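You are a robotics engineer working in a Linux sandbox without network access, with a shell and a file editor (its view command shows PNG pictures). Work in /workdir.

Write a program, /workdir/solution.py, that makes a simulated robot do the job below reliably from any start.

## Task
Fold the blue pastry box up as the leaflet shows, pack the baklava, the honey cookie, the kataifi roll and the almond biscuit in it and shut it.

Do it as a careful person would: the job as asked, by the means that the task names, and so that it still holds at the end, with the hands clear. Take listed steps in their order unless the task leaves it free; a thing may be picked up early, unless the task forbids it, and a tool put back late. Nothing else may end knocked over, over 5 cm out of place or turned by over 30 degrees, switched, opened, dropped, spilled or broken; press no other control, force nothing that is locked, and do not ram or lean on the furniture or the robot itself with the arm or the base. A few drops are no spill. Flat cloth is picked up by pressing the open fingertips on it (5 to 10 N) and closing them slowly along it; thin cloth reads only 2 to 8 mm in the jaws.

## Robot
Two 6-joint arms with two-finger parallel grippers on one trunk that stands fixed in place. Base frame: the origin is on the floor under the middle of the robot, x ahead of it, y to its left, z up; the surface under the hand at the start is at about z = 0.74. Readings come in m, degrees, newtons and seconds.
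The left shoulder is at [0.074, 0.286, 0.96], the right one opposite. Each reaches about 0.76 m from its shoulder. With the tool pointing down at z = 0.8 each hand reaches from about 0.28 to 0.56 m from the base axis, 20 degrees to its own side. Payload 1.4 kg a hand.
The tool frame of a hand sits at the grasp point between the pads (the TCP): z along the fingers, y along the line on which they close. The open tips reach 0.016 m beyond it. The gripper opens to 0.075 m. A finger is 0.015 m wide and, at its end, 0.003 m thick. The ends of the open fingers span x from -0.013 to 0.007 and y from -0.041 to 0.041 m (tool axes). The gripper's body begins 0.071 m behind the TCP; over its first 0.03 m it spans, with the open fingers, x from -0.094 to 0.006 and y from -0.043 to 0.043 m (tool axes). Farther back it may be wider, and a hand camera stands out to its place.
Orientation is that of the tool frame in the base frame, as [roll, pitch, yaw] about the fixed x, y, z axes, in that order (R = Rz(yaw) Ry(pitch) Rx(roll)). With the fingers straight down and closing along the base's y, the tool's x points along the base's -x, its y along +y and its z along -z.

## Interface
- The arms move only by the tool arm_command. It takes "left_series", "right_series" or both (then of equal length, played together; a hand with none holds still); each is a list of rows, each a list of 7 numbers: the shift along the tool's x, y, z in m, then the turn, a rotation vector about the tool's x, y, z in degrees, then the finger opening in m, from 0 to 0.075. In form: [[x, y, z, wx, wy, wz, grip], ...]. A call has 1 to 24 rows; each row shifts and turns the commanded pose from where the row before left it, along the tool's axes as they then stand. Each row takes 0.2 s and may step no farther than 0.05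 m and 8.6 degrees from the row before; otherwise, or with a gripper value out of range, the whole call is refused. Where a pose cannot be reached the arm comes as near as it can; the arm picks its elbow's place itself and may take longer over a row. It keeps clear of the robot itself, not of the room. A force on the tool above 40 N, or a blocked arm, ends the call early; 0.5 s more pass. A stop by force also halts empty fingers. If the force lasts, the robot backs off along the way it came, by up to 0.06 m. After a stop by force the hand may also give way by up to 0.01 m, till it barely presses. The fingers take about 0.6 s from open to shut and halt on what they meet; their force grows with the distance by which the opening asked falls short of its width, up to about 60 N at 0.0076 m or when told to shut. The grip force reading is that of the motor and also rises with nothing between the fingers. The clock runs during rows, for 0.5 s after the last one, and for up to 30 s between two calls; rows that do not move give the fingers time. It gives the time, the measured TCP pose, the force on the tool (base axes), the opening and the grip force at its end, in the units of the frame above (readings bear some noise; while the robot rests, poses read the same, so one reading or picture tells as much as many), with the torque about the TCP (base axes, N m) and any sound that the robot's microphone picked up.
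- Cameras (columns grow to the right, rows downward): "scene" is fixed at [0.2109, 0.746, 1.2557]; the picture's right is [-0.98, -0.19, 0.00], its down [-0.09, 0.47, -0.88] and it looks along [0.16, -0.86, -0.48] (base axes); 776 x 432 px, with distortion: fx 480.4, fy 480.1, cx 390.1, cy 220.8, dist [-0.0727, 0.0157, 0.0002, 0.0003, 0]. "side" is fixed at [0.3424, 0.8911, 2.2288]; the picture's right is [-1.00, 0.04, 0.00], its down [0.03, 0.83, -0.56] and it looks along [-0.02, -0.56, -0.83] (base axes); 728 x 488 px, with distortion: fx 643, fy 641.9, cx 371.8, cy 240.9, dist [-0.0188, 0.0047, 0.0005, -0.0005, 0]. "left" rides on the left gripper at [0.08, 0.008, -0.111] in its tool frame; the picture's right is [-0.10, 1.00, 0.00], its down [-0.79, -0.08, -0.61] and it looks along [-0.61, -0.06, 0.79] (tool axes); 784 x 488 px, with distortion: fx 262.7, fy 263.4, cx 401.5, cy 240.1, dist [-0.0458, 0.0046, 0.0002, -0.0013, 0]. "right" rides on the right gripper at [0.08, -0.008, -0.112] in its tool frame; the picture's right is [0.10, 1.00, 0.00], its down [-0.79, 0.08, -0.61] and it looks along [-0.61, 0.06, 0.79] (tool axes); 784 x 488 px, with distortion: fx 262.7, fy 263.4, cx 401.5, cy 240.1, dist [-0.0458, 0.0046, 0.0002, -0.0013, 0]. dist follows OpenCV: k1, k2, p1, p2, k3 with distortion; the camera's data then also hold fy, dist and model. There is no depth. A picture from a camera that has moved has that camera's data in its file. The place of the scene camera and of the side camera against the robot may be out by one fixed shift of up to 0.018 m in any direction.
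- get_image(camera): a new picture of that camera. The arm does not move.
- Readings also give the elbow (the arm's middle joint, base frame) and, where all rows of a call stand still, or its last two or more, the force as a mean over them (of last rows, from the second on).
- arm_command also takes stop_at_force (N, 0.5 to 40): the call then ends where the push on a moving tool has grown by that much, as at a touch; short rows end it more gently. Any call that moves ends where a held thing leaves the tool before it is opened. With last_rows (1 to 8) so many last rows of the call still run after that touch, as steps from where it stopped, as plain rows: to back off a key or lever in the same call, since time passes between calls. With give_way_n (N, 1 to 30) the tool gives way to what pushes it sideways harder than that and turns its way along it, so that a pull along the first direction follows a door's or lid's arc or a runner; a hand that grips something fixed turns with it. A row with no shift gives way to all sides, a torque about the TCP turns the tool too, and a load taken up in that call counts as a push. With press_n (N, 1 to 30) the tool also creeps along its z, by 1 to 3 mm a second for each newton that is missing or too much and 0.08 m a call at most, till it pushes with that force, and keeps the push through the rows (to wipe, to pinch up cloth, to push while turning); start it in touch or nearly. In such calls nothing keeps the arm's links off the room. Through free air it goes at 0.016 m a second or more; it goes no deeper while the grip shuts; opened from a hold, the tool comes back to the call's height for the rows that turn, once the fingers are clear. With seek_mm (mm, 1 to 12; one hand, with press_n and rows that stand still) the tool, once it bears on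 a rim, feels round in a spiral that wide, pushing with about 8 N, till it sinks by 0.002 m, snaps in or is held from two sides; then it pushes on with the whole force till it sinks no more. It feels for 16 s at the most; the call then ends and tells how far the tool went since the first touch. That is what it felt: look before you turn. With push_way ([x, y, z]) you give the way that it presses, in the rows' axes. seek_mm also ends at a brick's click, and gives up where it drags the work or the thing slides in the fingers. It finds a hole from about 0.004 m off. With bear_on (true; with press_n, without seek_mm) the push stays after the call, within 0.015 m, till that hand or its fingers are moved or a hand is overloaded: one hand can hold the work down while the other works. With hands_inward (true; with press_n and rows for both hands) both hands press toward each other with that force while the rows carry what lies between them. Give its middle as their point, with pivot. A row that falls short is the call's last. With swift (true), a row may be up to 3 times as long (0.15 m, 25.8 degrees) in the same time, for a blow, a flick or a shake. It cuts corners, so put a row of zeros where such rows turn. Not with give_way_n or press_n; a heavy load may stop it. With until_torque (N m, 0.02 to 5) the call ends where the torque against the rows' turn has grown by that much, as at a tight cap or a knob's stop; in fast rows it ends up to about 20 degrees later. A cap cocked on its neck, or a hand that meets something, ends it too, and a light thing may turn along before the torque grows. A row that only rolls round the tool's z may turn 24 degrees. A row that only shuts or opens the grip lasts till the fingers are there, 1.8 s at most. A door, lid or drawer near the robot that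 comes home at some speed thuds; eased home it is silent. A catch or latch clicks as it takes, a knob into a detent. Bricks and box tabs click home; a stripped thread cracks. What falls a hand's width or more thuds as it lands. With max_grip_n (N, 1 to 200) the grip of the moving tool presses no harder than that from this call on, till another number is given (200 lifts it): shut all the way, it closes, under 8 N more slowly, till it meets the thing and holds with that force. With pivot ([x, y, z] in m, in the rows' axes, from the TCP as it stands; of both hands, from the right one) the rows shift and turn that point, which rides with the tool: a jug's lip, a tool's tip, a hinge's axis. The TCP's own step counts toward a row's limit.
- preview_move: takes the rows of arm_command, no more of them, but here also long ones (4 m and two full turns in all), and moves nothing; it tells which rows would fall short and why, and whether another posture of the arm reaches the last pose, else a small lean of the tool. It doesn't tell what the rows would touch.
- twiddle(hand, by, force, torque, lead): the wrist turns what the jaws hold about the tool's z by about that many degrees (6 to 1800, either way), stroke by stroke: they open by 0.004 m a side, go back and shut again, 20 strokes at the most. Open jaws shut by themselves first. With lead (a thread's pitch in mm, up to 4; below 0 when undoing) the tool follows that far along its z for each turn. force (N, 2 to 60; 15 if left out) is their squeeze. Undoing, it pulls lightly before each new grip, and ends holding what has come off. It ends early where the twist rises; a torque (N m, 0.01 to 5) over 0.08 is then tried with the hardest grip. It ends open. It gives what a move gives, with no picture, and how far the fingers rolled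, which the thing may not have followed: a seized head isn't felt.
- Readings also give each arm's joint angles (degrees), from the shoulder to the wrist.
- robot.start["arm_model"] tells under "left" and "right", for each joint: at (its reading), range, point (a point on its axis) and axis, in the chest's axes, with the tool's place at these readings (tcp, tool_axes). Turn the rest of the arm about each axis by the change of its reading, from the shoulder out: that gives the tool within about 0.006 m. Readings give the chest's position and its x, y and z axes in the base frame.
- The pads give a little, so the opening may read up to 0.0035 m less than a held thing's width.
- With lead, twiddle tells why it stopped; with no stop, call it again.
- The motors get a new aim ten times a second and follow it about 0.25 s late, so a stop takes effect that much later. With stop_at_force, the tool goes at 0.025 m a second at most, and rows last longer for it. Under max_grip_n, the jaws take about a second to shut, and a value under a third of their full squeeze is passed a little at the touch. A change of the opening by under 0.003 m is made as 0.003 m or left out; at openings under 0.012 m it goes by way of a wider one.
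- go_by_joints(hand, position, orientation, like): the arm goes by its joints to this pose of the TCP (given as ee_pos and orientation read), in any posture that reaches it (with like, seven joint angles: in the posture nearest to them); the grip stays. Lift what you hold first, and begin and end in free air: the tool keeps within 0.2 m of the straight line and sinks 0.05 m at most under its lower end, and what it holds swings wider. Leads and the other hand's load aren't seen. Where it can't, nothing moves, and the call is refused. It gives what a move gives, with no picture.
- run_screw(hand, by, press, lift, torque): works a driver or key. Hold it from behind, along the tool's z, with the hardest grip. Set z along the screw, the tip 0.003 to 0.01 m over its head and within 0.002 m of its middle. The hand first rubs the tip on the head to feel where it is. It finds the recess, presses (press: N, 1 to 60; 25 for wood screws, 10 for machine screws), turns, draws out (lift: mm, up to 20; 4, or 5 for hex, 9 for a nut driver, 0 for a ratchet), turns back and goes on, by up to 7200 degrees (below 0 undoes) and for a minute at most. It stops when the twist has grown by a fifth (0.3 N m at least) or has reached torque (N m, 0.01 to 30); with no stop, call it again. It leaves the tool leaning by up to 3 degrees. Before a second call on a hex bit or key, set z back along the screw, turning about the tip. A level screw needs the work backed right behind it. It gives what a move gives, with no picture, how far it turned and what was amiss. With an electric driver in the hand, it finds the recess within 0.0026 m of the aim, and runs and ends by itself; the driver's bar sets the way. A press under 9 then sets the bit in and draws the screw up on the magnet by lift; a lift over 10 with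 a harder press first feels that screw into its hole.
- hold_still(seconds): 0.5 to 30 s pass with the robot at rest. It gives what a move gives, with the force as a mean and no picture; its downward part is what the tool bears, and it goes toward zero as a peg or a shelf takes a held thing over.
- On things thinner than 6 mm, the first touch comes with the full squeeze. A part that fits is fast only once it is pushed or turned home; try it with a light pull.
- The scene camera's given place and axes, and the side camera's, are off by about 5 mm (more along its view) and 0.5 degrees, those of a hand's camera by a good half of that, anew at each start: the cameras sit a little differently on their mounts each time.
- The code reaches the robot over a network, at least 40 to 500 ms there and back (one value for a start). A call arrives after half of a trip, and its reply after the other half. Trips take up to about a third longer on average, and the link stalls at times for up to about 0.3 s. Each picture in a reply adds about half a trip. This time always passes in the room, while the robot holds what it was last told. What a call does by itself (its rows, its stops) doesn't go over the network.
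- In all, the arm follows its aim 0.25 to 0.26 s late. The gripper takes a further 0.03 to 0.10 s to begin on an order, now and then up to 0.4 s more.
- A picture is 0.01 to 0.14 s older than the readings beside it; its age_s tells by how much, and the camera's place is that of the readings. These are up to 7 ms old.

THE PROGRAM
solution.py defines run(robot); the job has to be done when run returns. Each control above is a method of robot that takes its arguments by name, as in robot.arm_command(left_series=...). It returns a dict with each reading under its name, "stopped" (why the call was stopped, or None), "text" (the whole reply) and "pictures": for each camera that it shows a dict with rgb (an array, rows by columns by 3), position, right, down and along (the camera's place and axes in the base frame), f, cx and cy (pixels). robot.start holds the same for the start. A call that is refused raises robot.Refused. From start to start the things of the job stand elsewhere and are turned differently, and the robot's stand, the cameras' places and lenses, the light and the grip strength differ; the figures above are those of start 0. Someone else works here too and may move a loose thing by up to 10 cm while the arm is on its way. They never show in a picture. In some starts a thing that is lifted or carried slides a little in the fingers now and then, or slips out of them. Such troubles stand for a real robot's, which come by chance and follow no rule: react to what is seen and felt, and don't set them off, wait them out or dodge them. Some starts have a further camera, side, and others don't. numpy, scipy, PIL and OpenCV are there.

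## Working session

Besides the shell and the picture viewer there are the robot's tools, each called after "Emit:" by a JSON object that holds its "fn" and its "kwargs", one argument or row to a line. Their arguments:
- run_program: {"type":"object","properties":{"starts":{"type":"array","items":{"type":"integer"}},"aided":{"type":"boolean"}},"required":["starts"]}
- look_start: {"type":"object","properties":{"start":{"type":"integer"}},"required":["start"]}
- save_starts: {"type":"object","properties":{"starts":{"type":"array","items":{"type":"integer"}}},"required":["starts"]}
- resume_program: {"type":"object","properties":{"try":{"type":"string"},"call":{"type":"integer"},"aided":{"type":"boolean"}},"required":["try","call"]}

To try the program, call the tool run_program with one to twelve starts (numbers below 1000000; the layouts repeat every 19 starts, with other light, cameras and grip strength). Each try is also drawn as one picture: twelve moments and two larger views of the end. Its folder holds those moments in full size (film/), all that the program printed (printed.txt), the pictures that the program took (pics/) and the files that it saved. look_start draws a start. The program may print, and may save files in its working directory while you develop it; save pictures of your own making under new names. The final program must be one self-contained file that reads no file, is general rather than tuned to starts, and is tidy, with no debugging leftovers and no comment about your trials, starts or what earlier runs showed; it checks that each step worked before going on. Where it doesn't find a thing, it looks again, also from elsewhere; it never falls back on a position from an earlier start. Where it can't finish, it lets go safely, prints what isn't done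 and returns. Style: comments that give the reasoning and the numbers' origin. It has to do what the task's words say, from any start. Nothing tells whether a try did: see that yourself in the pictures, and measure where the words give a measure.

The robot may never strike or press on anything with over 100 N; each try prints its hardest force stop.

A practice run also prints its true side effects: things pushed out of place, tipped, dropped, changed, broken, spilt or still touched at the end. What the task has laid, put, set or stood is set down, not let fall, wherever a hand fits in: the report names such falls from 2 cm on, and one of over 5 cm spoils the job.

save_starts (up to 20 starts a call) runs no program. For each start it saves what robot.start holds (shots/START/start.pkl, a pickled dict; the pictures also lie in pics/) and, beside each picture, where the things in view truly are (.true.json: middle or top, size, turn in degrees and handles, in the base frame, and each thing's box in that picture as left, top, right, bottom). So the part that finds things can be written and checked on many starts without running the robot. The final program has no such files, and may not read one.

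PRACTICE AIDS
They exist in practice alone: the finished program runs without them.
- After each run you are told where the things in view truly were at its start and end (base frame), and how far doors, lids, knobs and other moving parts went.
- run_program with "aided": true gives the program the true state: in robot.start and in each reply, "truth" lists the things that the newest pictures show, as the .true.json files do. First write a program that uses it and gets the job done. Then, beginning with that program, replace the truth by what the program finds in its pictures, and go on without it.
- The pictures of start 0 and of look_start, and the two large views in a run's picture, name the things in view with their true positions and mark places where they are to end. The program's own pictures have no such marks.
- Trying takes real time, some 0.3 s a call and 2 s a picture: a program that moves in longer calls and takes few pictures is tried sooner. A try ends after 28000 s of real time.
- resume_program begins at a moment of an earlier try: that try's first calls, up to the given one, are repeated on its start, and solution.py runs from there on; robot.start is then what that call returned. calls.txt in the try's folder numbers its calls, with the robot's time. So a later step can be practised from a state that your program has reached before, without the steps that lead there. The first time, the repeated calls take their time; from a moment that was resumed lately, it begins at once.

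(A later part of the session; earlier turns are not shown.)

View /workdir/v/a.png

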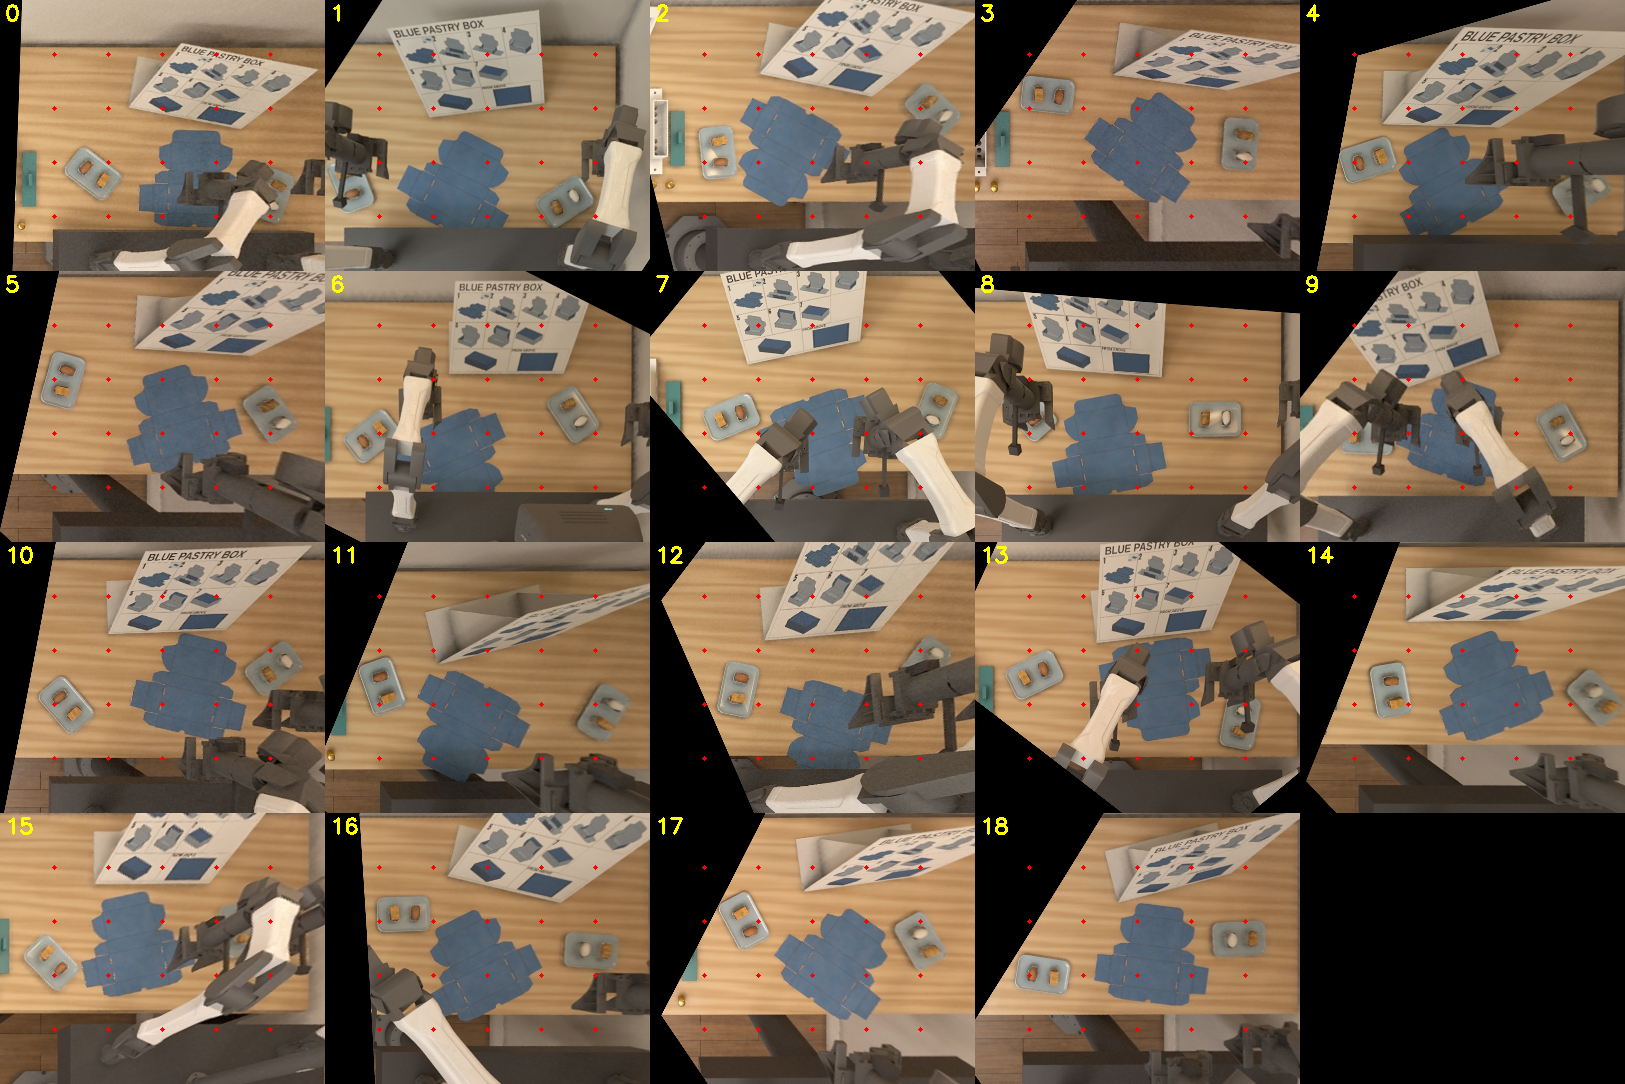

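```bash
cd /workdir/dev; ls -la; cat kin.py core0.py core1.py run18.py mk.sh
```

```text
total 64612
drwxr-xr-x 2 agent agent     4096 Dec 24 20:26 .
drwxr-xr-x 9 agent agent     4096 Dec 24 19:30 ..
-rw-r--r-- 1 agent agent     2108 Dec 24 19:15 base0.py
-rw-r--r-- 1 agent agent     3004 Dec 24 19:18 base1.py
-rw-r--r-- 1 agent agent    72867 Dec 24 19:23 cal.pkl
-rw-r--r-- 1 agent agent     1625 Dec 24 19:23 cal0.py
-rw-r--r-- 1 agent agent     2886 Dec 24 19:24 cal1.py
-rw-r--r-- 1 agent agent     1451 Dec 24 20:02 carve.py
-rw-r--r-- 1 agent agent     1071 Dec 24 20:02 carve2.py
-rw-r--r-- 1 agent agent     6366 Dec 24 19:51 core0.py
-rw-r--r-- 1 agent agent     5165 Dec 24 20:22 core1.py
-rw-r--r-- 1 agent agent     2038 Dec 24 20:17 dry.py
-rw-r--r-- 1 agent agent      785 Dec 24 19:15 e1.py
-rw-r--r-- 1 agent agent     1365 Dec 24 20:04 e10.py
-rw-r--r-- 1 agent agent      426 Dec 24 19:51 e11.py
-rw-r--r-- 1 agent agent      788 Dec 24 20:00 e12.py
-rw-r--r-- 1 agent agent      973 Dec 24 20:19 e13.py
-rw-r--r-- 1 agent agent     1438 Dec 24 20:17 e14.py
-rw-r--r-- 1 agent agent     1482 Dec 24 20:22 e15.py
-rw-r--r-- 1 agent agent      936 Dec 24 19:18 e2.py
-rw-r--r-- 1 agent agent     1498 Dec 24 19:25 e3.py
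-rw-r--r-- 1 agent agent     1099 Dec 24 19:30 e4.py
-rw-r--r-- 1 agent agent      783 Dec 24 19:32 e5.py
-rw-r--r-- 1 agent agent     1231 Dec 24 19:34 e6.py
-rw-r--r-- 1 agent agent     1522 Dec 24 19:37 e7.py
-rw-r--r-- 1 agent agent     1300 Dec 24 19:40 e8.py
-rw-r--r-- 1 agent agent     1449 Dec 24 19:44 e9.py
-rw-r--r-- 1 agent agent     4116 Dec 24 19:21 fit0.py
-rw-r--r-- 1 agent agent     2996 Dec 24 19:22 fit1.py
-rw-r--r-- 1 agent agent     1349 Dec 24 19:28 fr1.py
-rw-r--r-- 1 agent agent     6132 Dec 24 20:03 geo.py
-rw-r--r-- 1 agent agent      624 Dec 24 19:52 k0.py
-rw-r--r-- 1 agent agent     1770 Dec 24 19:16 kin.py
-rw-r--r-- 1 agent agent      545 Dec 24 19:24 lag0.py
-rw-r--r-- 1 agent agent 65894528 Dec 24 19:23 mean.npy
-rwxr-xr-x 1 agent agent      163 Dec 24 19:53 mk.sh
-rw-r--r-- 1 agent agent      731 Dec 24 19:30 mkcal.py
-rw-r--r-- 1 agent agent      677 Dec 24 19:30 par18.pkl
-rw-r--r-- 1 agent agent      674 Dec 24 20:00 pics.py
-rw-r--r-- 1 agent agent      920 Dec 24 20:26 reach.py
-rw-r--r-- 1 agent agent     1479 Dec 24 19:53 run18.py
-rw-r--r-- 1 agent agent      536 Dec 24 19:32 sheet.py
-rw-r--r-- 1 agent agent      677 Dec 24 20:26 top.py
-rw-r--r-- 1 agent agent     1189 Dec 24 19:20 vis0.py
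-rw-r--r-- 1 agent agent      607 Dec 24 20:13 zoom.py
import numpy as np, cv2, pickle, time
from scipy.spatial.transform import Rotation as Rot
np.set_printoptions(precision=4,suppress=True,linewidth=200)
def rodr(w):
    return cv2.Rodrigues(np.asarray(w,float))[0]
def rvec(R):
    return Rot.from_matrix(R).as_rotvec()
def rot(axis,deg):
    a={'x':[1,0,0],'y':[0,1,0],'z':[0,0,1]}[axis] if isinstance(axis,str) else axis
    return rodr(np.radians(deg)*np.array(a,float)/np.linalg.norm(a))
DOWN=np.diag([-1.,1,-1])
J6=[0,1,3,4,5,6]
class Kin:
    def __init__(s,start,h):
        m=start['arm_model'][h]; c=np.array(start['chest position'])
        s.q0=np.radians(np.array(m['at'])[J6]); s.lim=np.radians(np.array(m['range'])[J6])
        s.pt=np.array(m['point'])[J6]+c; s.ax=np.array(m['axis'])[J6]; s.ax/=np.linalg.norm(s.ax,axis=1)[:,None]
        s.p0=np.array(m['tcp'])+c; u,_,v=np.linalg.svd(np.array(m['tool_axes']).T); s.R0=u@v
    def fk(s,q,full=False):
        R=np.eye(3); t=np.zeros(3); P=[];A=[]
        for i in range(6):
            P.append(R@s.pt[i]+t);A.append(R@s.ax[i])
            Ri=rodr(s.ax[i]*(q[i]-s.q0[i]))
            t=t+R@(s.pt[i]-Ri@s.pt[i]); R=R@Ri
        p=R@s.p0+t
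        if full: return p,R@s.R0,np.array(P),np.array(A)
        return p,R@s.R0
    def jac(s,q):
        p,R,P,A=s.fk(q,True)
        return p,R,np.vstack([np.cross(A,p-P).T,A.T])
    def ik(s,p,R,q,it=30):
        q=np.array(q,float)
        for _ in range(it):
            pc,Rc,J=s.jac(q); e=np.r_[p-pc,0.2*rvec(R@Rc.T)]; J[3:]*=0.2
            if np.linalg.norm(e)<2e-5: break
            dq=np.linalg.solve(J.T@J+1e-5*np.eye(6),J.T@e)
            q=q+dq*min(1,0.4/max(1e-9,abs(dq).max()))
        return q,np.linalg.norm(e)
    def margin(s,q):
        return np.degrees(np.minimum(q-s.lim[:,0],s.lim[:,1]-q))
from kin import *
HANDS=('left','right')
def tool(yaw=0,pitch=0,roll=0):
    return rot('z',yaw)@rot('y',-pitch)@rot('x',roll)@DOWN
PRIOR=np.array([0.03,0.04,0.04,0.06,0.05,0.04]+[0.012]*6+[0.003]*3+[0.005]*3+[0.001,0.001,0.001,0.004,0.004,0.004]+[0.002]*6)
FLEX=np.array([0,0.002,0.0015,0.012,0.013,0.01])
PLAY=np.array([0.003,0.0005,0.0005,0.001,0.001,0.001])
LAG=np.radians([0.22,0.7,0.45,0.45,0.38,0.36])
MOUNT={'left':(np.array([0.08,0.0076,-0.111]),np.array([[-0.0976,0.9952,0],[-0.7868,-0.0772,-0.6123],[-0.6093,-0.0598,0.7906]]).T),
       'right':(np.array([0.08,-0.0076,-0.1119]),np.array([[0.0976,0.9952,0],[-0.7871,0.0772,-0.612],[-0.6091,0.0597,0.7908]]).T)}
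class Arm:
    def __init__(s,start,h):
        s.h=h; s.kin=Kin(start,h); s.par=np.zeros(len(PRIOR)); s.dir=np.zeros(6)
    def weight(s,q):
        p,R,P,A=s.kin.fk(q,True)
        coms=np.array([(P[1]+P[2])/2,(P[2]+P[3])/2,(P[3]+P[4])/2,P[5],p+R@[-0.04,0,-0.1]]); m=np.array([1.24,0.85,0.46,0.35,0.55])*9.81
        tau=np.zeros(6)
        for j in range(1,6):
            r=m[j-1:]@(coms[j-1:]-P[j]); tau[j]=A[j,1]*r[0]-A[j,0]*r[1]
        return tau
    def true_fk(s,q,d=None):
        d=s.dir if d is None else d; x=s.par
        p,R=s.kin.fk(q+x[:6]+(FLEX+x[18:24])*s.weight(q)-(PLAY+x[24:30])*d)
        B=rodr(x[9:12]); o=s.kin.pt[0]
        return o+x[6:9]+B@(p-o),B@R
    def camera(s,p,R):
        t,M=MOUNT[s.h]
        return p+R@(t+s.par[12:15]),R@rodr(s.par[15:18])@M
    def true_ik(s,p,R,q,d=None):
        for _ in range(30):
            pc,Rc=s.true_fk(q,d); J=s.kin.jac(q)[2]; e=np.r_[p-pc,0.2*rvec(R@Rc.T)]; J[3:]*=0.2
            if np.linalg.norm(e)<5e-5: break
            dq=np.linalg.solve(J.T@J+1e-5*np.eye(6),J.T@e)
            q=q+dq*min(1,0.4/max(1e-9,abs(dq).max()))
        return q,np.linalg.norm(e)
TIP=np.array([-0.002,0,0.016])
class Rig:
    def __init__(s,robot):
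        s.r=robot; s.last=robot.start; s.log=[]; s.f=open('log.txt','w'); s.truth={}; s.n=0
        st=robot.start if 'arm_model' in robot.start else pickle.load(open('/workdir/shots/0/start.pkl','rb'))
        s.arm={h:Arm(st,h) for h in HANDS}
        for h,a in s.arm.items():
            a.cmd=s.meas(h); a.q=s.q(h); a.qd=a.q.copy(); a.grip=min(0.075,max(0,s.last[h+'_gripper_width'])); a.lead=np.zeros(6)
    def calibrated(s,par):
        for h,a in s.arm.items():
            a.par=par[h]; a.aim=a.true_fk(a.q)
    def say(s,*a): print(*a,file=s.f,flush=True)
    def meas(s,h):
        return np.array(s.last[h+'_ee_pos']),Rot.from_euler('xyz',s.last[h+'_orientation'],degrees=True).as_matrix()
    def q(s,h):
        q=np.radians(np.array(s.last[h+'_joint angles'])[J6]); p,R,J=s.arm[h].kin.jac(q)
        return q+np.linalg.solve(J[:3].T@J[:3]/1e-4**2+np.eye(6)/6e-4**2,J[:3].T@(np.array(s.last[h+'_ee_pos'])-p)/1e-4**2)
    def pose(s,h): return s.arm[h].true_fk(s.arm[h].q)
    def line(s,h,p,R=None,g=None,at=TIP,step=0.03,turn=6,n=None,start=None):
        a=s.arm[h]; p0,R0,g0=start or (*a.aim,a.grip); R=R0 if R is None else R; g=g0 if g is None else g
        at=np.array(at); a0=p0+R0@at; p=np.array(p,float); rv=rvec(R@R0.T)
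        n=n or max(1,int(np.ceil(max(np.linalg.norm(p-a0)/step,np.linalg.norm(p-R@at-p0)/step,np.degrees(np.linalg.norm(rv))/turn))))
        out=[]
        for t in np.arange(1,n+1)/n:
            Rt=rodr(rv*t)@R0; out.append((a0+(p-a0)*t-Rt@at,Rt,g0+(g-g0)*t))
        return out
    def play(s,paths,comp=1.0,tag='',**kw):
        n=max(len(p) for p in paths.values()); rows={}
        for h,path in paths.items():
            a=s.arm[h]; rows[h]=[]; qd=a.qd; qs=[]
            for p,R,g in path:
                qd,e=a.true_ik(p,R,qd)
                if e>1e-3 or a.kin.margin(qd).min()<1.2:
                    s.say('UNREACHABLE',tag,h,p,np.degrees(qd),e); raise RuntimeError('unreachable '+tag)
                qs.append(qd)
            for (p,R,g),qd in zip(path,qs):
                a.lead=np.clip(a.lead+8*(qd-a.qd),-LAG,LAG); a.qd=qd
                pc,Rc=a.kin.fk(qd+a.lead*comp); p0,R0=a.cmd
                rows[h].append([*map(float,R0.T@(pc-p0)),*map(float,np.degrees(rvec(R0.T@Rc))),float(np.clip(g,0,0.075))]); a.cmd=(pc,Rc)
            a.aim=path[-1][:2]; a.grip=path[-1][2]
            rows[h]+=[[0]*6+[rows[h][-1][6]]]*(n-len(path))
        for i in range(0,n,24):
            s.got(s.r.arm_command(**{h+'_series':r[i:i+24] for h,r in rows.items()},**kw))
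            if s.last['stopped'] or 'out of reach' in s.last['text']:
                s.say('STOP',s.last['stopped'],[l for l in s.last['text'].split('\n') if 'reach' in l]); break
        for h in paths: s.show(h,tag)
    def got(s,r):
        s.last=r; s.n+=1
        s.log.append(('move','',{k:v for k,v in r.items() if k not in('pictures',)},{h:(a.cmd,a.qd,a.lead) for h,a in s.arm.items()}))
        for h,a in s.arm.items():
            q=s.q(h); a.dir=np.clip(a.dir+(q-a.q)/0.004,-1,1); a.q=q
    def go(s,h,p,R=None,g=None,at=TIP,step=0.03,turn=6,n=None,tag='',**kw):
        s.play({h:s.line(h,p,R,g,at,step,turn,n)},tag=tag,**kw)
    def show(s,h,tag=''):
        p,R=s.pose(h); pc,Rc=s.arm[h].aim; b,Rb=getattr(s,'box',(np.zeros(3),np.eye(3)))
        snd=[l for l in s.last['text'].split('\n') if 'sound' in l or 'heard' in l or 'click' in l]
        s.say(s.n,tag,h[0],'tip',np.round(Rb.T@(p+R@TIP-b)*1e3,1),'err',np.round(Rb.T@(p+R@TIP-pc-Rc@TIP)*1e3,1),'F',np.round(Rb.T@s.last[h+'_contact_force']).astype(int),'w',s.last[h+'_gripper_width'],s.angles(),*snd)
    def angles(s,r=None):
        r=r or s.last; out=''
        for t in r.get('truth') or []:
            s.truth[t['name']]=t
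            if 'now' in t and abs(t['now'])>0.5 and 'blue' in t['name']: out+=' %s=%.0f'%(''.join(w[0] for w in t['name'].split()[3:]),t['now'])
            if t['name']=='blue pastry box': out+=' box(%.3f %.3f %.3f y%.0f t%.0f)'%(*t['centre'],t['yaw'],t['tilt'])
        return out
    def snap(s,*cams,tag=''):
        for c in cams:
            r=s.r.get_image(camera=c); s.n+=1
            s.log.append((tag,c,r,s.last,{h:(s.pose(h),a.camera(*s.pose(h)),a.q,a.dir) for h,a in s.arm.items()}))
            s.say(s.n,'snap',c,tag,s.angles(r))
        return r
    def save(s): pickle.dump(s.log,open('log.pkl','wb'))
    def B(s,u,v,z): return s.box[0]+s.box[1]@np.array([u,v,z])
    def T(s,yaw=0,pitch=0,roll=0): return s.box[1]@rot('z',90)@tool(yaw,pitch,roll)
from core0 import *
STIFF=np.array([80,80,80,10,10,10.])
def tip_point(R):
    """lowest point of the finger's end (rounded corners) in the tool's x-z plane"""
    dn=R.T@[0,0,-1.]; e=np.array([dn[0],0,dn[2]]); e/=np.linalg.norm(e)
    return np.array([0.0015+np.clip(e[0]*0.02,-0.003,0.003),0,0.014])+0.002*e
class Stop(RuntimeError): pass
class W:
    """waypoint: finger point p, orientation R, opening g, finger sg (-1,0,1), force F exerted there"""
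    def __init__(s,p,R,g,sg=0,F=(0,0,0),off=None):
        s.p=np.array(p,float); s.R=R; s.g=g; s.sg=sg; s.F=np.array(F,float); s.off=None if off is None else np.array(off,float)
    def at(s): return (tip_point(s.R) if s.off is None else s.off)+[0,s.sg*s.g/2,0]
    def tcp(s): return s.p-s.R@s.at()
    def but(s,**k):
        return W(**{**dict(p=s.p,R=s.R,g=s.g,sg=s.sg,F=s.F,off=s.off),**{a:b for a,b in k.items() if b is not None}})
    def seen_as(s,o):
        w=s.but(sg=o.sg); w.off=o.off; w.p=s.tcp()+s.R@w.at(); return w
def between(a,b,step=0.03,turn=6,n=None,df=4):
    a=a.seen_as(b); rv=rvec(b.R@a.R.T)
    n=n or max(1,int(np.ceil(max(np.linalg.norm(b.p-a.p)/step,np.linalg.norm(b.tcp()-a.tcp())/step,np.degrees(np.linalg.norm(rv))/turn,np.linalg.norm(b.F-a.F)/df)-1e-6)))
    return [b.but(p=a.p+(b.p-a.p)*t,R=rodr(rv*t)@a.R,g=a.g+(b.g-a.g)*t,F=a.F+(b.F-a.F)*t) for t in np.arange(1,n+1)/n]
class Rig1(Rig):
    def calibrated(s,par):
        for h,a in s.arm.items():
            a.par=par[h]; a.w=W(*a.true_fk(a.q),a.grip,off=(0,0,0))
    def path(s,h,ws,**k):
        out=[]; w=s.arm[h].w
        for x in ws: out+=between(w,x,**k); w=x
        return out
    def play(s,paths,comp=1.0,tag='',**kw):
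        n=max(len(p) for p in paths.values()); rows={}; qs={}
        for h,path in paths.items():
            a=s.arm[h]; qd=a.qd; qs[h]=[]
            for w in path:
                qd,e=a.true_ik(w.tcp(),w.R,qd)
                if e>1e-3 or a.kin.margin(qd).min()<1.2:
                    s.say('UNREACHABLE',tag,h,w.p,np.degrees(qd),e); raise RuntimeError('unreachable '+tag)
                qs[h].append(qd)
        cmds={}
        for h,path in paths.items():
            a=s.arm[h]; cmds[h]=[(*a.cmd,a.w.g)]
            for w,qd in zip(path,qs[h]):
                a.lead=np.clip(a.lead+8*(qd-a.qd),-LAG,LAG); a.qd=qd
                J=a.kin.jac(qd)[2]; tau=J.T@np.r_[w.F,np.cross(w.R@w.at(),w.F)]
                cmds[h].append((*a.kin.fk(qd+a.lead*comp+tau*(1/STIFF+FLEX)),w.g))
            a.w=path[-1]; a.cmd=cmds[h][-1][:2]; cmds[h]+=[cmds[h][-1]]*(n-len(path)); rows[h]=[]
        for i in range(n):
            st={h:(c[i][1].T@(c[i+1][0]-c[i][0]),rvec(c[i][1].T@c[i+1][1])) for h,c in cmds.items()}
            m=int(max(max(np.linalg.norm(dp)/0.049,np.linalg.norm(rv)/np.radians(8.5)) for dp,rv in st.values()))+1
            for h,(dp,rv) in st.items():
                g0,g1=cmds[h][i][2],cmds[h][i+1][2]
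                rows[h]+=[[*map(float,rodr(-rv*j/m)@dp/m),*map(float,np.degrees(rv/m)),float(np.clip(g0+(g1-g0)*(j+1)/m,0,0.075))] for j in range(m)]
        n=len(rows[h])
        for i in range(0,n,24):
            s.got(s.r.arm_command(**{h+'_series':r[i:i+24] for h,r in rows.items()},**kw))
            if s.last['stopped'] or 'out of reach' in s.last['text']:
                s.say('STOP',s.last['stopped'],[l for l in s.last['text'].split('\n') if 'reach' in l])
                if not s.last['stopped']: raise RuntimeError('stopped '+tag)
                for h in paths:
                    a=s.arm[h]; a.cmd=s.meas(h); a.qd=a.q.copy(); a.lead*=0; a.w=W(*a.true_fk(a.q),min(0.075,max(0,s.last[h+'_gripper_width'])),off=(0,0,0))
                raise Stop(tag)
        for h in paths: s.show(h,tag)
    def go(s,h,p=None,R=None,g=None,sg=None,F=None,off=None,tag='',step=0.03,turn=6,n=None,**kw):
        w=s.arm[h].w; w=w.seen_as(W(w.p,w.R,w.g,w.sg if sg is None else sg,off=off))
        s.play({h:s.path(h,[w.but(p=p,R=R,g=g,F=None if F is None else s.box[1]@np.array(F,float))],step=step,turn=turn,n=n)},tag=tag,**kw)
    def run(s,h,ws,tag='',step=0.03,turn=6,**kw): s.play({h:s.path(h,ws,step=step,turn=turn)},tag=tag,**kw)
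    def show(s,h,tag=''):
        p,R=s.pose(h); w=s.arm[h].w; b,Rb=s.box; x=p+R@w.at()
        snd=[l for l in s.last['text'].split('\n') if 'sound' in l or 'heard' in l or 'click' in l]
        s.say(s.n,tag,h[0],np.round(Rb.T@(x-b)*1e3).astype(int),'e',np.round(Rb.T@(x-w.p)*1e3).astype(int),'F',np.round(Rb.T@s.last[h+'_contact_force']).astype(int),'w%.0f'%(s.last[h+'_gripper_width']*1e3),s.angles(),*snd)
    def W(s,uvz,ypr,g,sg=0,F=(0,0,0),off=None): return W(s.B(*uvz),s.T(*ypr),g,sg,s.box[1]@np.array(F,float),off)
    def angles(s,r=None):
        r=r or s.last; out=''
        for t in r.get('truth') or []:
            s.truth[t['name']]=t
            if 'now' in t and abs(t['now'])>1.5 and 'blue' in t['name']: out+=' %s=%.0f'%(''.join(w[0] for w in t['name'].split()[3:]),t['now'])
            if t['name']=='blue pastry box':
                k=(*t['centre'],t['yaw'],t['tilt'])
                if k!=getattr(s,'lastbox',0): out+=' box(%.3f %.3f %.3f y%.0f t%.0f)'%k
                s.lastbox=k
        return out
def run(robot):
    d=Rig1(robot); d.calibrated(pickle.load(open('/workdir/dev/par18.pkl','rb')))
    d.box=(np.array([0.408,-0.043,0.74]),rot('z',-97))
    try: body(d)
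    except RuntimeError as e: print(e)
    finally: d.save()
REF={'':(0,0),'left outer wall':(-0.1258,0),'right outer wall':(0.1258,0),'front wall':(0,-0.0783),'back wall':(0,0.0783),'left inner wall':(-0.18,0),'right inner wall':(0.18,0),'left front ear':(-0.1215,-0.077),'right front ear':(0.1215,-0.077),'left back ear':(-0.1215,0.077),'right back ear':(0.1215,0.077)}
def locate(d,r=None):
    tr=(r or d.last)['truth']; A=[];Bm=[]
    b=[t for t in tr if t['name']=='blue pastry box'][0]; a=np.radians(b['yaw']); c=np.array(b['centre'][:2])
    ax=[t for t in tr if t['name'].endswith(('outer wall','front wall','back wall')) and 'blue' in t['name']]
    num=0;den=0
    for t in tr:
        k=t['name'][16:]
        if t['name'].startswith('blue pastry box ') and k in REF and abs(t['centre'][2]-0.741)<0.002:
            r0=np.array([[np.cos(a),-np.sin(a)],[np.sin(a),np.cos(a)]])@REF[k]; e=np.array(t['centre'][:2])-c-r0
            if np.linalg.norm(e)<0.004: num+=r0[0]*e[1]-r0[1]*e[0]; den+=r0@r0
    d.box=(np.r_[c,0.74],rot('z',np.degrees(a+num/(den+0.005))))
def fing(sg,g): return np.array([-0.002,sg*(g/2+0.0017),0.016])
def pinchpath(d,h,P,steps,yaw,pitch,sg):
    out=[]
    for roll,g,dz in steps:
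        R=d.T(yaw,pitch,-sg*roll); out.append((P+[0,0,dz]-R@fing(sg,g),R,g))
    return out
#!/bin/bash
cd /workdir/dev; cat "$@" | grep -v -E '^from (kin|core0|core1|vis0|vis1|model|rig|geo) import' > ../solution.py; python3 -m py_compile ../solution.py
```

```bash
cd /workdir/dev; cat e15.py; cat geo.py; cat dry.py
```

```text
def body(d):
    B,T,Wp=d.B,d.T,d.W
    h='right'; G=0.075
    d.go(h,B(0.2,0,0.1),T(0,10))
    for wall in ('end','front'):
      if wall=='end':
        H=lambda z,F=(0,0,0): Wp((-0.02,0.0,z),(-90,40),0,0,F)
        S=lambda x,z,pitch,r,fi=0,fn=0: Wp((0.204+x,0,z),(0,pitch,r),G,-1,(-fi,0,-fn))
        V=((10,4,3,7,5),(10,0,3,7,5),(10,8,3,7,5),(10,14,3,7,5),(10,25,3,7,5),(25,4,3,7,5),(25,14,3,7,5))
      else:
        H=lambda z,F=(0,0,0): Wp((-0.088,0.0,z),(-90,40),G,0,F)
        S=lambda x,z,pitch,r,fi=0,fn=0: Wp((0.055,-0.103-x,z),(90,pitch,-r),G,1,(0,fi,-fn))
        V=((20,4,3,7,5),(20,0,3,7,5),(20,8,3,7,5),(20,14,3,7,5),(20,25,3,7,5),(20,4,3,7,7),(20,8,3,7,7),(35,4,3,7,5))
        d.run('left',[H(0.03)])
      for pitch,r,N,push,bite in V:
        locate(d); d.say('---',wall,pitch,r,N,push,bite)
        try:
            d.play({'left':d.path('left',[H(0.02),H(0.002),H(0.002,(0,0,-15))]),h:d.path(h,[S(0.004,0.02,pitch,r),S(0.004,0,pitch,r),S(0.004,0,pitch,r,0,N+1)])},tag='press')
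            d.play({h:between(d.arm[h].w,S(0,0,pitch,r,push,N),n=4)},tag='push'); d.snap(h,tag='bite')
            d.play({h:[S(0,0,pitch,r,bite,N/2),S(0,0,pitch,r,bite,0),S(0,0.004,pitch,r,bite),S(0,0.009,pitch,r,bite)]},tag='lift')
            d.snap(h,tag='%d %d %d'%(pitch,r,bite))
        except Stop: pass
        d.play({h:d.path(h,[S(0.02,0.02,pitch,r)])}); d.play({'left':d.path('left',[H(0.002),H(0.02)])})
        d.last=d.last|{'truth':d.snap(h)['truth']}; d.log.pop()
from core1 import *
from scipy.spatial import ConvexHull
class Cvx:
    def __init__(s,V,name,d=0.004):
        V=np.array(V,float); h=ConvexHull(V); s.V=V; s.name=name; s.tri=h.simplices; s.eq=h.equations
        E=np.unique(np.round(h.equations,6),axis=0); s.N=E[:,:3]; s.D=E[:,3]; P=[V]
        for t in h.simplices:
            for i in range(3):
                a,b=V[t[i]],V[t[(i+1)%3]]; n=int(np.linalg.norm(b-a)/d)
                if n>1: P.append(a+(b-a)*(np.arange(1,n)/n)[:,None])
        P=np.vstack(P); s.P=P[np.unique(np.round(P/d*2),axis=0,return_index=True)[1]]; s.c=V.mean(0); s.r=np.linalg.norm(V-s.c,axis=1).max()
    def sd(s,P): return (P@s.N.T+s.D).max(1)
def cbox(a,b): return [[x,y,z] for x in(a[0],b[0]) for y in (a[1],b[1]) for z in (a[2],b[2])]
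def ccyl(a,b,r,n=10):
    a=np.array(a,float);b=np.array(b,float);d=(b-a)/np.linalg.norm(b-a);u=np.cross(d,[0.3,0.9,0.1]);u/=np.linalg.norm(u);v=np.cross(d,u)
    return [c+r*(np.cos(t)*u+np.sin(t)*v) for c in(a,b) for t in np.arange(n)*2*np.pi/n]
SEC=[(0.016,-0.003,0.006,0.0028),(0.0,-0.018,0.007,0.005),(-0.02,-0.037,0.008,0.009),(-0.04,-0.06,0.008,0.018),(-0.053,-0.093,0.008,0.024),(-0.068,-0.093,0.008,0.024)]
FING={sg:[Cvx([[x,sg*y,z] for z,x0,x1,t in SEC[i:i+2] for x in(x0,x1) for y in(0,t)],'finger%d_%d'%(sg,i),0.002 if i<2 else 0.004) for i in range(5)] for sg in(-1,1)}
BODY=[Cvx(cbox((-0.093,-0.046,-0.089),(0.008,0.046,-0.062)),'body',0.006),Cvx(ccyl((-0.044,0,-0.089),(-0.044,0,-0.215),0.031),'motor',0.01),Cvx(cbox((-0.096,-0.015,-0.11),(-0.07,0.015,-0.089)),'lump',0.008),
      Cvx(cbox((-0.015,-0.012,-0.13),(0.08,0.012,-0.119)),'stalk',0.008),Cvx(cbox((0.07,-0.022,-0.14),(0.107,0.022,-0.103)),'cam',0.006)]
def hand(p,R,g):
    return [(c,p+R@[0,sg*g/2,0],R) for sg in(-1,1) for c in FING[sg]]+[(c,p,R) for c in BODY]
def handw(w): return hand(w.tcp(),w.R,w.g)
def armgeo(a,q):
    p,R,P,A=a.kin.fk(q,True); pt,Rt=a.true_fk(q); P=P+(pt-p); I=np.eye(3); z=np.zeros(3)
    w=pt+Rt@[-0.044,0,-0.19]
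    return [(Cvx(ccyl(P[1],P[2],0.04,6),'upper',0.02),z,I),(Cvx(ccyl(P[2],P[3],0.04,6),'fore',0.02),z,I),(Cvx(ccyl(P[3],P[4],0.036,6),'l4',0.02),z,I),(Cvx(ccyl(P[4],w,0.036,6),'l5',0.02),z,I)]
def dist(A,B):
    best=(0.05,'','')
    for a,pa,Ra in A:
        for b,pb,Rb in B:
            if np.linalg.norm(pa+Ra@a.c-pb-Rb@b.c)-a.r-b.r>best[0]: continue
            d=min(b.sd((pa+a.P@Ra.T-pb)@Rb).min(),a.sd((pb+b.P@Rb.T-pa)@Ra).min())
            if d<best[0]: best=(d,a.name,b.name)
    return best
def low(A,skip='finger'): return min(((p+c.V@R.T)[:,2].min(),c.name) for c,p,R in A if not (skip and c.name.startswith(skip)))
# panels: name -> parent, hinge point, axis, polygon (flat coordinates)
def mk_panels():
    P={'floor':(None,(0,0),(1,0),[(-.1005,-.0535),(.1005,-.0535),(.1005,.0535),(-.1005,.0535)]),
       'fw':('floor',(0,-.0535),(-1,0),[(-.0983,-.0535),(.0983,-.0535),(.0983,-.1031),(-.0983,-.1031)]),
       'bw':('floor',(0,.0535),(1,0),[(-.0983,.0535),(.0983,.0535),(.0983,.1034),(-.0983,.1034)]),
       'l':('bw',(0,.1034),(1,0),[(-.0925,.1034),(.0925,.1034),(.0925,.2079),(-.0925,.2079)]),
       'tf':('l',(0,.2079),(1,0),[(s*u,v) for s in(1,-1) for u,v in[(.088,.2079),(.0876,.2348),(.082,.2458),(.0709,.2522)]])}
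    for n,s in(('r',1),('l',-1)):
        m=lambda L:[(s*u,v) for u,v in L]; ax=(0,-s)
        P[n+'ow']=('floor',(s*.1005,0),ax,m([(.1005,-.054),(.1508,-.054),(.1508,.054),(.1005,.054)]))
        P[n+'wt']=(n+'ow',(s*.1508,0),ax,m([(.1508,-.052),(.1556,-.052),(.1556,.052),(.1508,.052)]))
        P[n+'iw']=(n+'wt',(s*.1556,0),ax,m([(.1556,-.0513),(.2041,-.048),(.2041,.048),(.1556,.0513)]))
        ear=[(.0983,.0555),(.1473,.058),(.1473,.086),(.1223,.1002),(.0983,.1016)]
        P[n+'fe']=('fw',(s*.0983,0),ax,m([(u,-v) for u,v in ear])); P[n+'be']=('bw',(s*.0983,0),ax,m(ear))
        P[n+'lw']=('l',(s*.0925,0),ax,m([(.0925,.1055),(.1008,.1073),(.1115,.1148),(.1212,.1268),(.1339,.1509),(.1337,.1888),(.0925,.2034)]))
    return P
PAN=mk_panels(); PC={k:Cvx([[u,v,z] for u,v in x[3] for z in(-0.0008,0.0008)],k) for k,x in PAN.items()}
def panel_frames(ang,box):
    F={}
    for k,(par,o,ax,_) in PAN.items():
        if par is None: F[k]=(box[0]+[0,0,0.0008],box[1]); continue
        p,R=F[par]; o=np.r_[o,0]; Rl=rodr(np.radians(ang.get(k,0))*np.r_[ax,0.]); F[k]=(p+R@(o-Rl@o),R@Rl)
    return F
def boxgeo(ang,box,only=None): return [(PC[k],p,R) for k,(p,R) in panel_frames(ang,box).items() if only is None or k in only]
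def render(items,eye,at,size=(500,420),span=0.5):
    eye=np.array(eye,float); z=-eye/np.linalg.norm(eye); x=np.cross(z,[1e-3,0,1]); x/=np.linalg.norm(x); y=np.cross(z,x); C=np.array([x,y,z]); sc=size[0]/span
    im=np.full((size[1],size[0],3),255,np.uint8); Z=np.full((size[1],size[0]),9.); XX,YY=np.meshgrid(np.arange(size[0]),np.arange(size[1]))
    for col,A in items:
        for c,p,R in A:
            V=(p+c.V@R.T-at)@C.T*sc+[size[0]/2,size[1]/2,0]
            for t,e in zip(c.tri,c.eq):
                n=C@R@e[:3]
                if n[2]>-1e-3: continue
                m=np.zeros(im.shape[:2],np.uint8); cv2.fillConvexPoly(m,np.round(V[t,:2]).astype(np.int32),1); j,i=np.nonzero(m)
                d=np.clip(V[t[0],2]-((i-V[t[0],0])*n[0]+(j-V[t[0],1])*n[1])/n[2],V[t,2].min(),V[t,2].max())/sc; k=d<Z[j,i]
                Z[j[k],i[k]]=d[k]; im[j[k],i[k]]=np.array(col)*(0.45+0.55*abs(n@[0.35,0.55,0.76]))
    return im
if __name__=='__main__':
    box=(np.array([0.408,-0.043,0.74]),rot('z',-97)); B=lambda *x:box[0]+box[1]@x; T=lambda *x:box[1]@rot('z',90)@tool(*x)
    for ul,pl,ur,pr in((-0.025,40,0.028,30),(-0.05,40,0.028,30),(-0.04,42,0.028,40),(-0.06,40,0.028,30)):
        L=handw(W(B(ul,0.02,0.005),T(-90,pl),0.055)); 
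        print(ul,pl,ur,pr,[dist(L,handw(W(B(ur,v,z),T(90,pr,r),0.075,1))) for v,z,r in((-0.108,0.003,-4),(-0.05,0.04,0),(-0.016,0.004,0))],low(L))
    Rr=handw(W(B(0.028,-0.108,0.003),T(90,30,-4),0.075,1))
    it=[((255,160,90),boxgeo({'fw':30,'riw':50,'l':30,'rlw':60,'lfe':60},box)),((90,200,90),L),((120,120,230),Rr)]
    cv2.imwrite('../v/a.png',np.hstack([render(it,e,B(0,0,0.05)) for e in((-1,0.3,0.6),(0,-1,0.4),(0,0,1))]))
"""dry run of ../solution.py on a robot that follows its commands exactly"""
import sys,os,json,importlib.util
from geo import *
class Fake:
    def __init__(s,n):
        s.start=pickle.load(open('/workdir/shots/%d/start.pkl'%n,'rb')); s.start['truth']=json.load(open('/workdir/shots/%d/pics/000_side.true.json'%n))['things']
        s.st=dict(s.start); s.kin={h:Kin(s.start,h) for h in HANDS}; s.q={h:np.radians(np.array(s.start[h+'_joint angles'])[J6]) for h in HANDS}
    def arm_command(s,**k):
        for h in HANDS:
            for r in k.get(h+'_series',[]):
                if np.linalg.norm(r[:3])>0.05 or np.linalg.norm(r[3:6])>8.6 and np.linalg.norm(r[3:5])>1e-6: print('ROW TOO LONG',h,np.round(r,3))
        return s.st|{'text':'','stopped':None}
    def get_image(s,camera): return s.st|{'pictures':{}}
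    def hold_still(s,seconds): return s.st
spec=importlib.util.spec_from_file_location('sol','/workdir/solution.py'); m=importlib.util.module_from_spec(spec); spec.loader.exec_module(m)
os.makedirs('/tmp/dry',exist_ok=True); os.chdir('/tmp/dry')
OUT={'hands':[],'cmd':[],'low':[]}
orig=m.Rig1.play
def play(s,paths,tag='',**k):
    w={h:s.arm[h].w for h in HANDS}; n=max(map(len,paths.values())); worst=(1,); lo=(9,); q={h:s.arm[h].qd for h in HANDS}
    for i in sorted(set(range(0,n,2))|{n-1}):
        for h in paths: w[h]=paths[h][min(i,len(paths[h])-1)]; q[h]=s.arm[h].true_ik(w[h].tcp(),w[h].R,q[h])[0]
        G={h:handw(w[h])+armgeo(s.arm[h],q[h]) for h in HANDS}; worst=min(worst,dist(*G.values())); lo=min(lo,*(low(g) for g in G.values()))
    OUT['hands'].append((*worst,s.n+1,tag)); OUT['low'].append((lo[0]-0.74,lo[1],s.n+1,tag))
    orig(s,paths,tag=tag,**k)
    c=dist(*[hand(*a.cmd,a.w.g) for a in s.arm.values()])
    OUT['cmd'].append((*c,s.n,tag))
m.Rig1.play=play
m.run(Fake(int(sys.argv[1]) if len(sys.argv)>1 else 18)); os.system('grep UNREACH log.txt'); print('dry run over')
for k,v in OUT.items(): print(k,*['%.0f %s;'%(x[0]*1e3,' '.join(map(str,x[1:]))) for x in sorted(v)[:4] if x[0]<0.025])
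```

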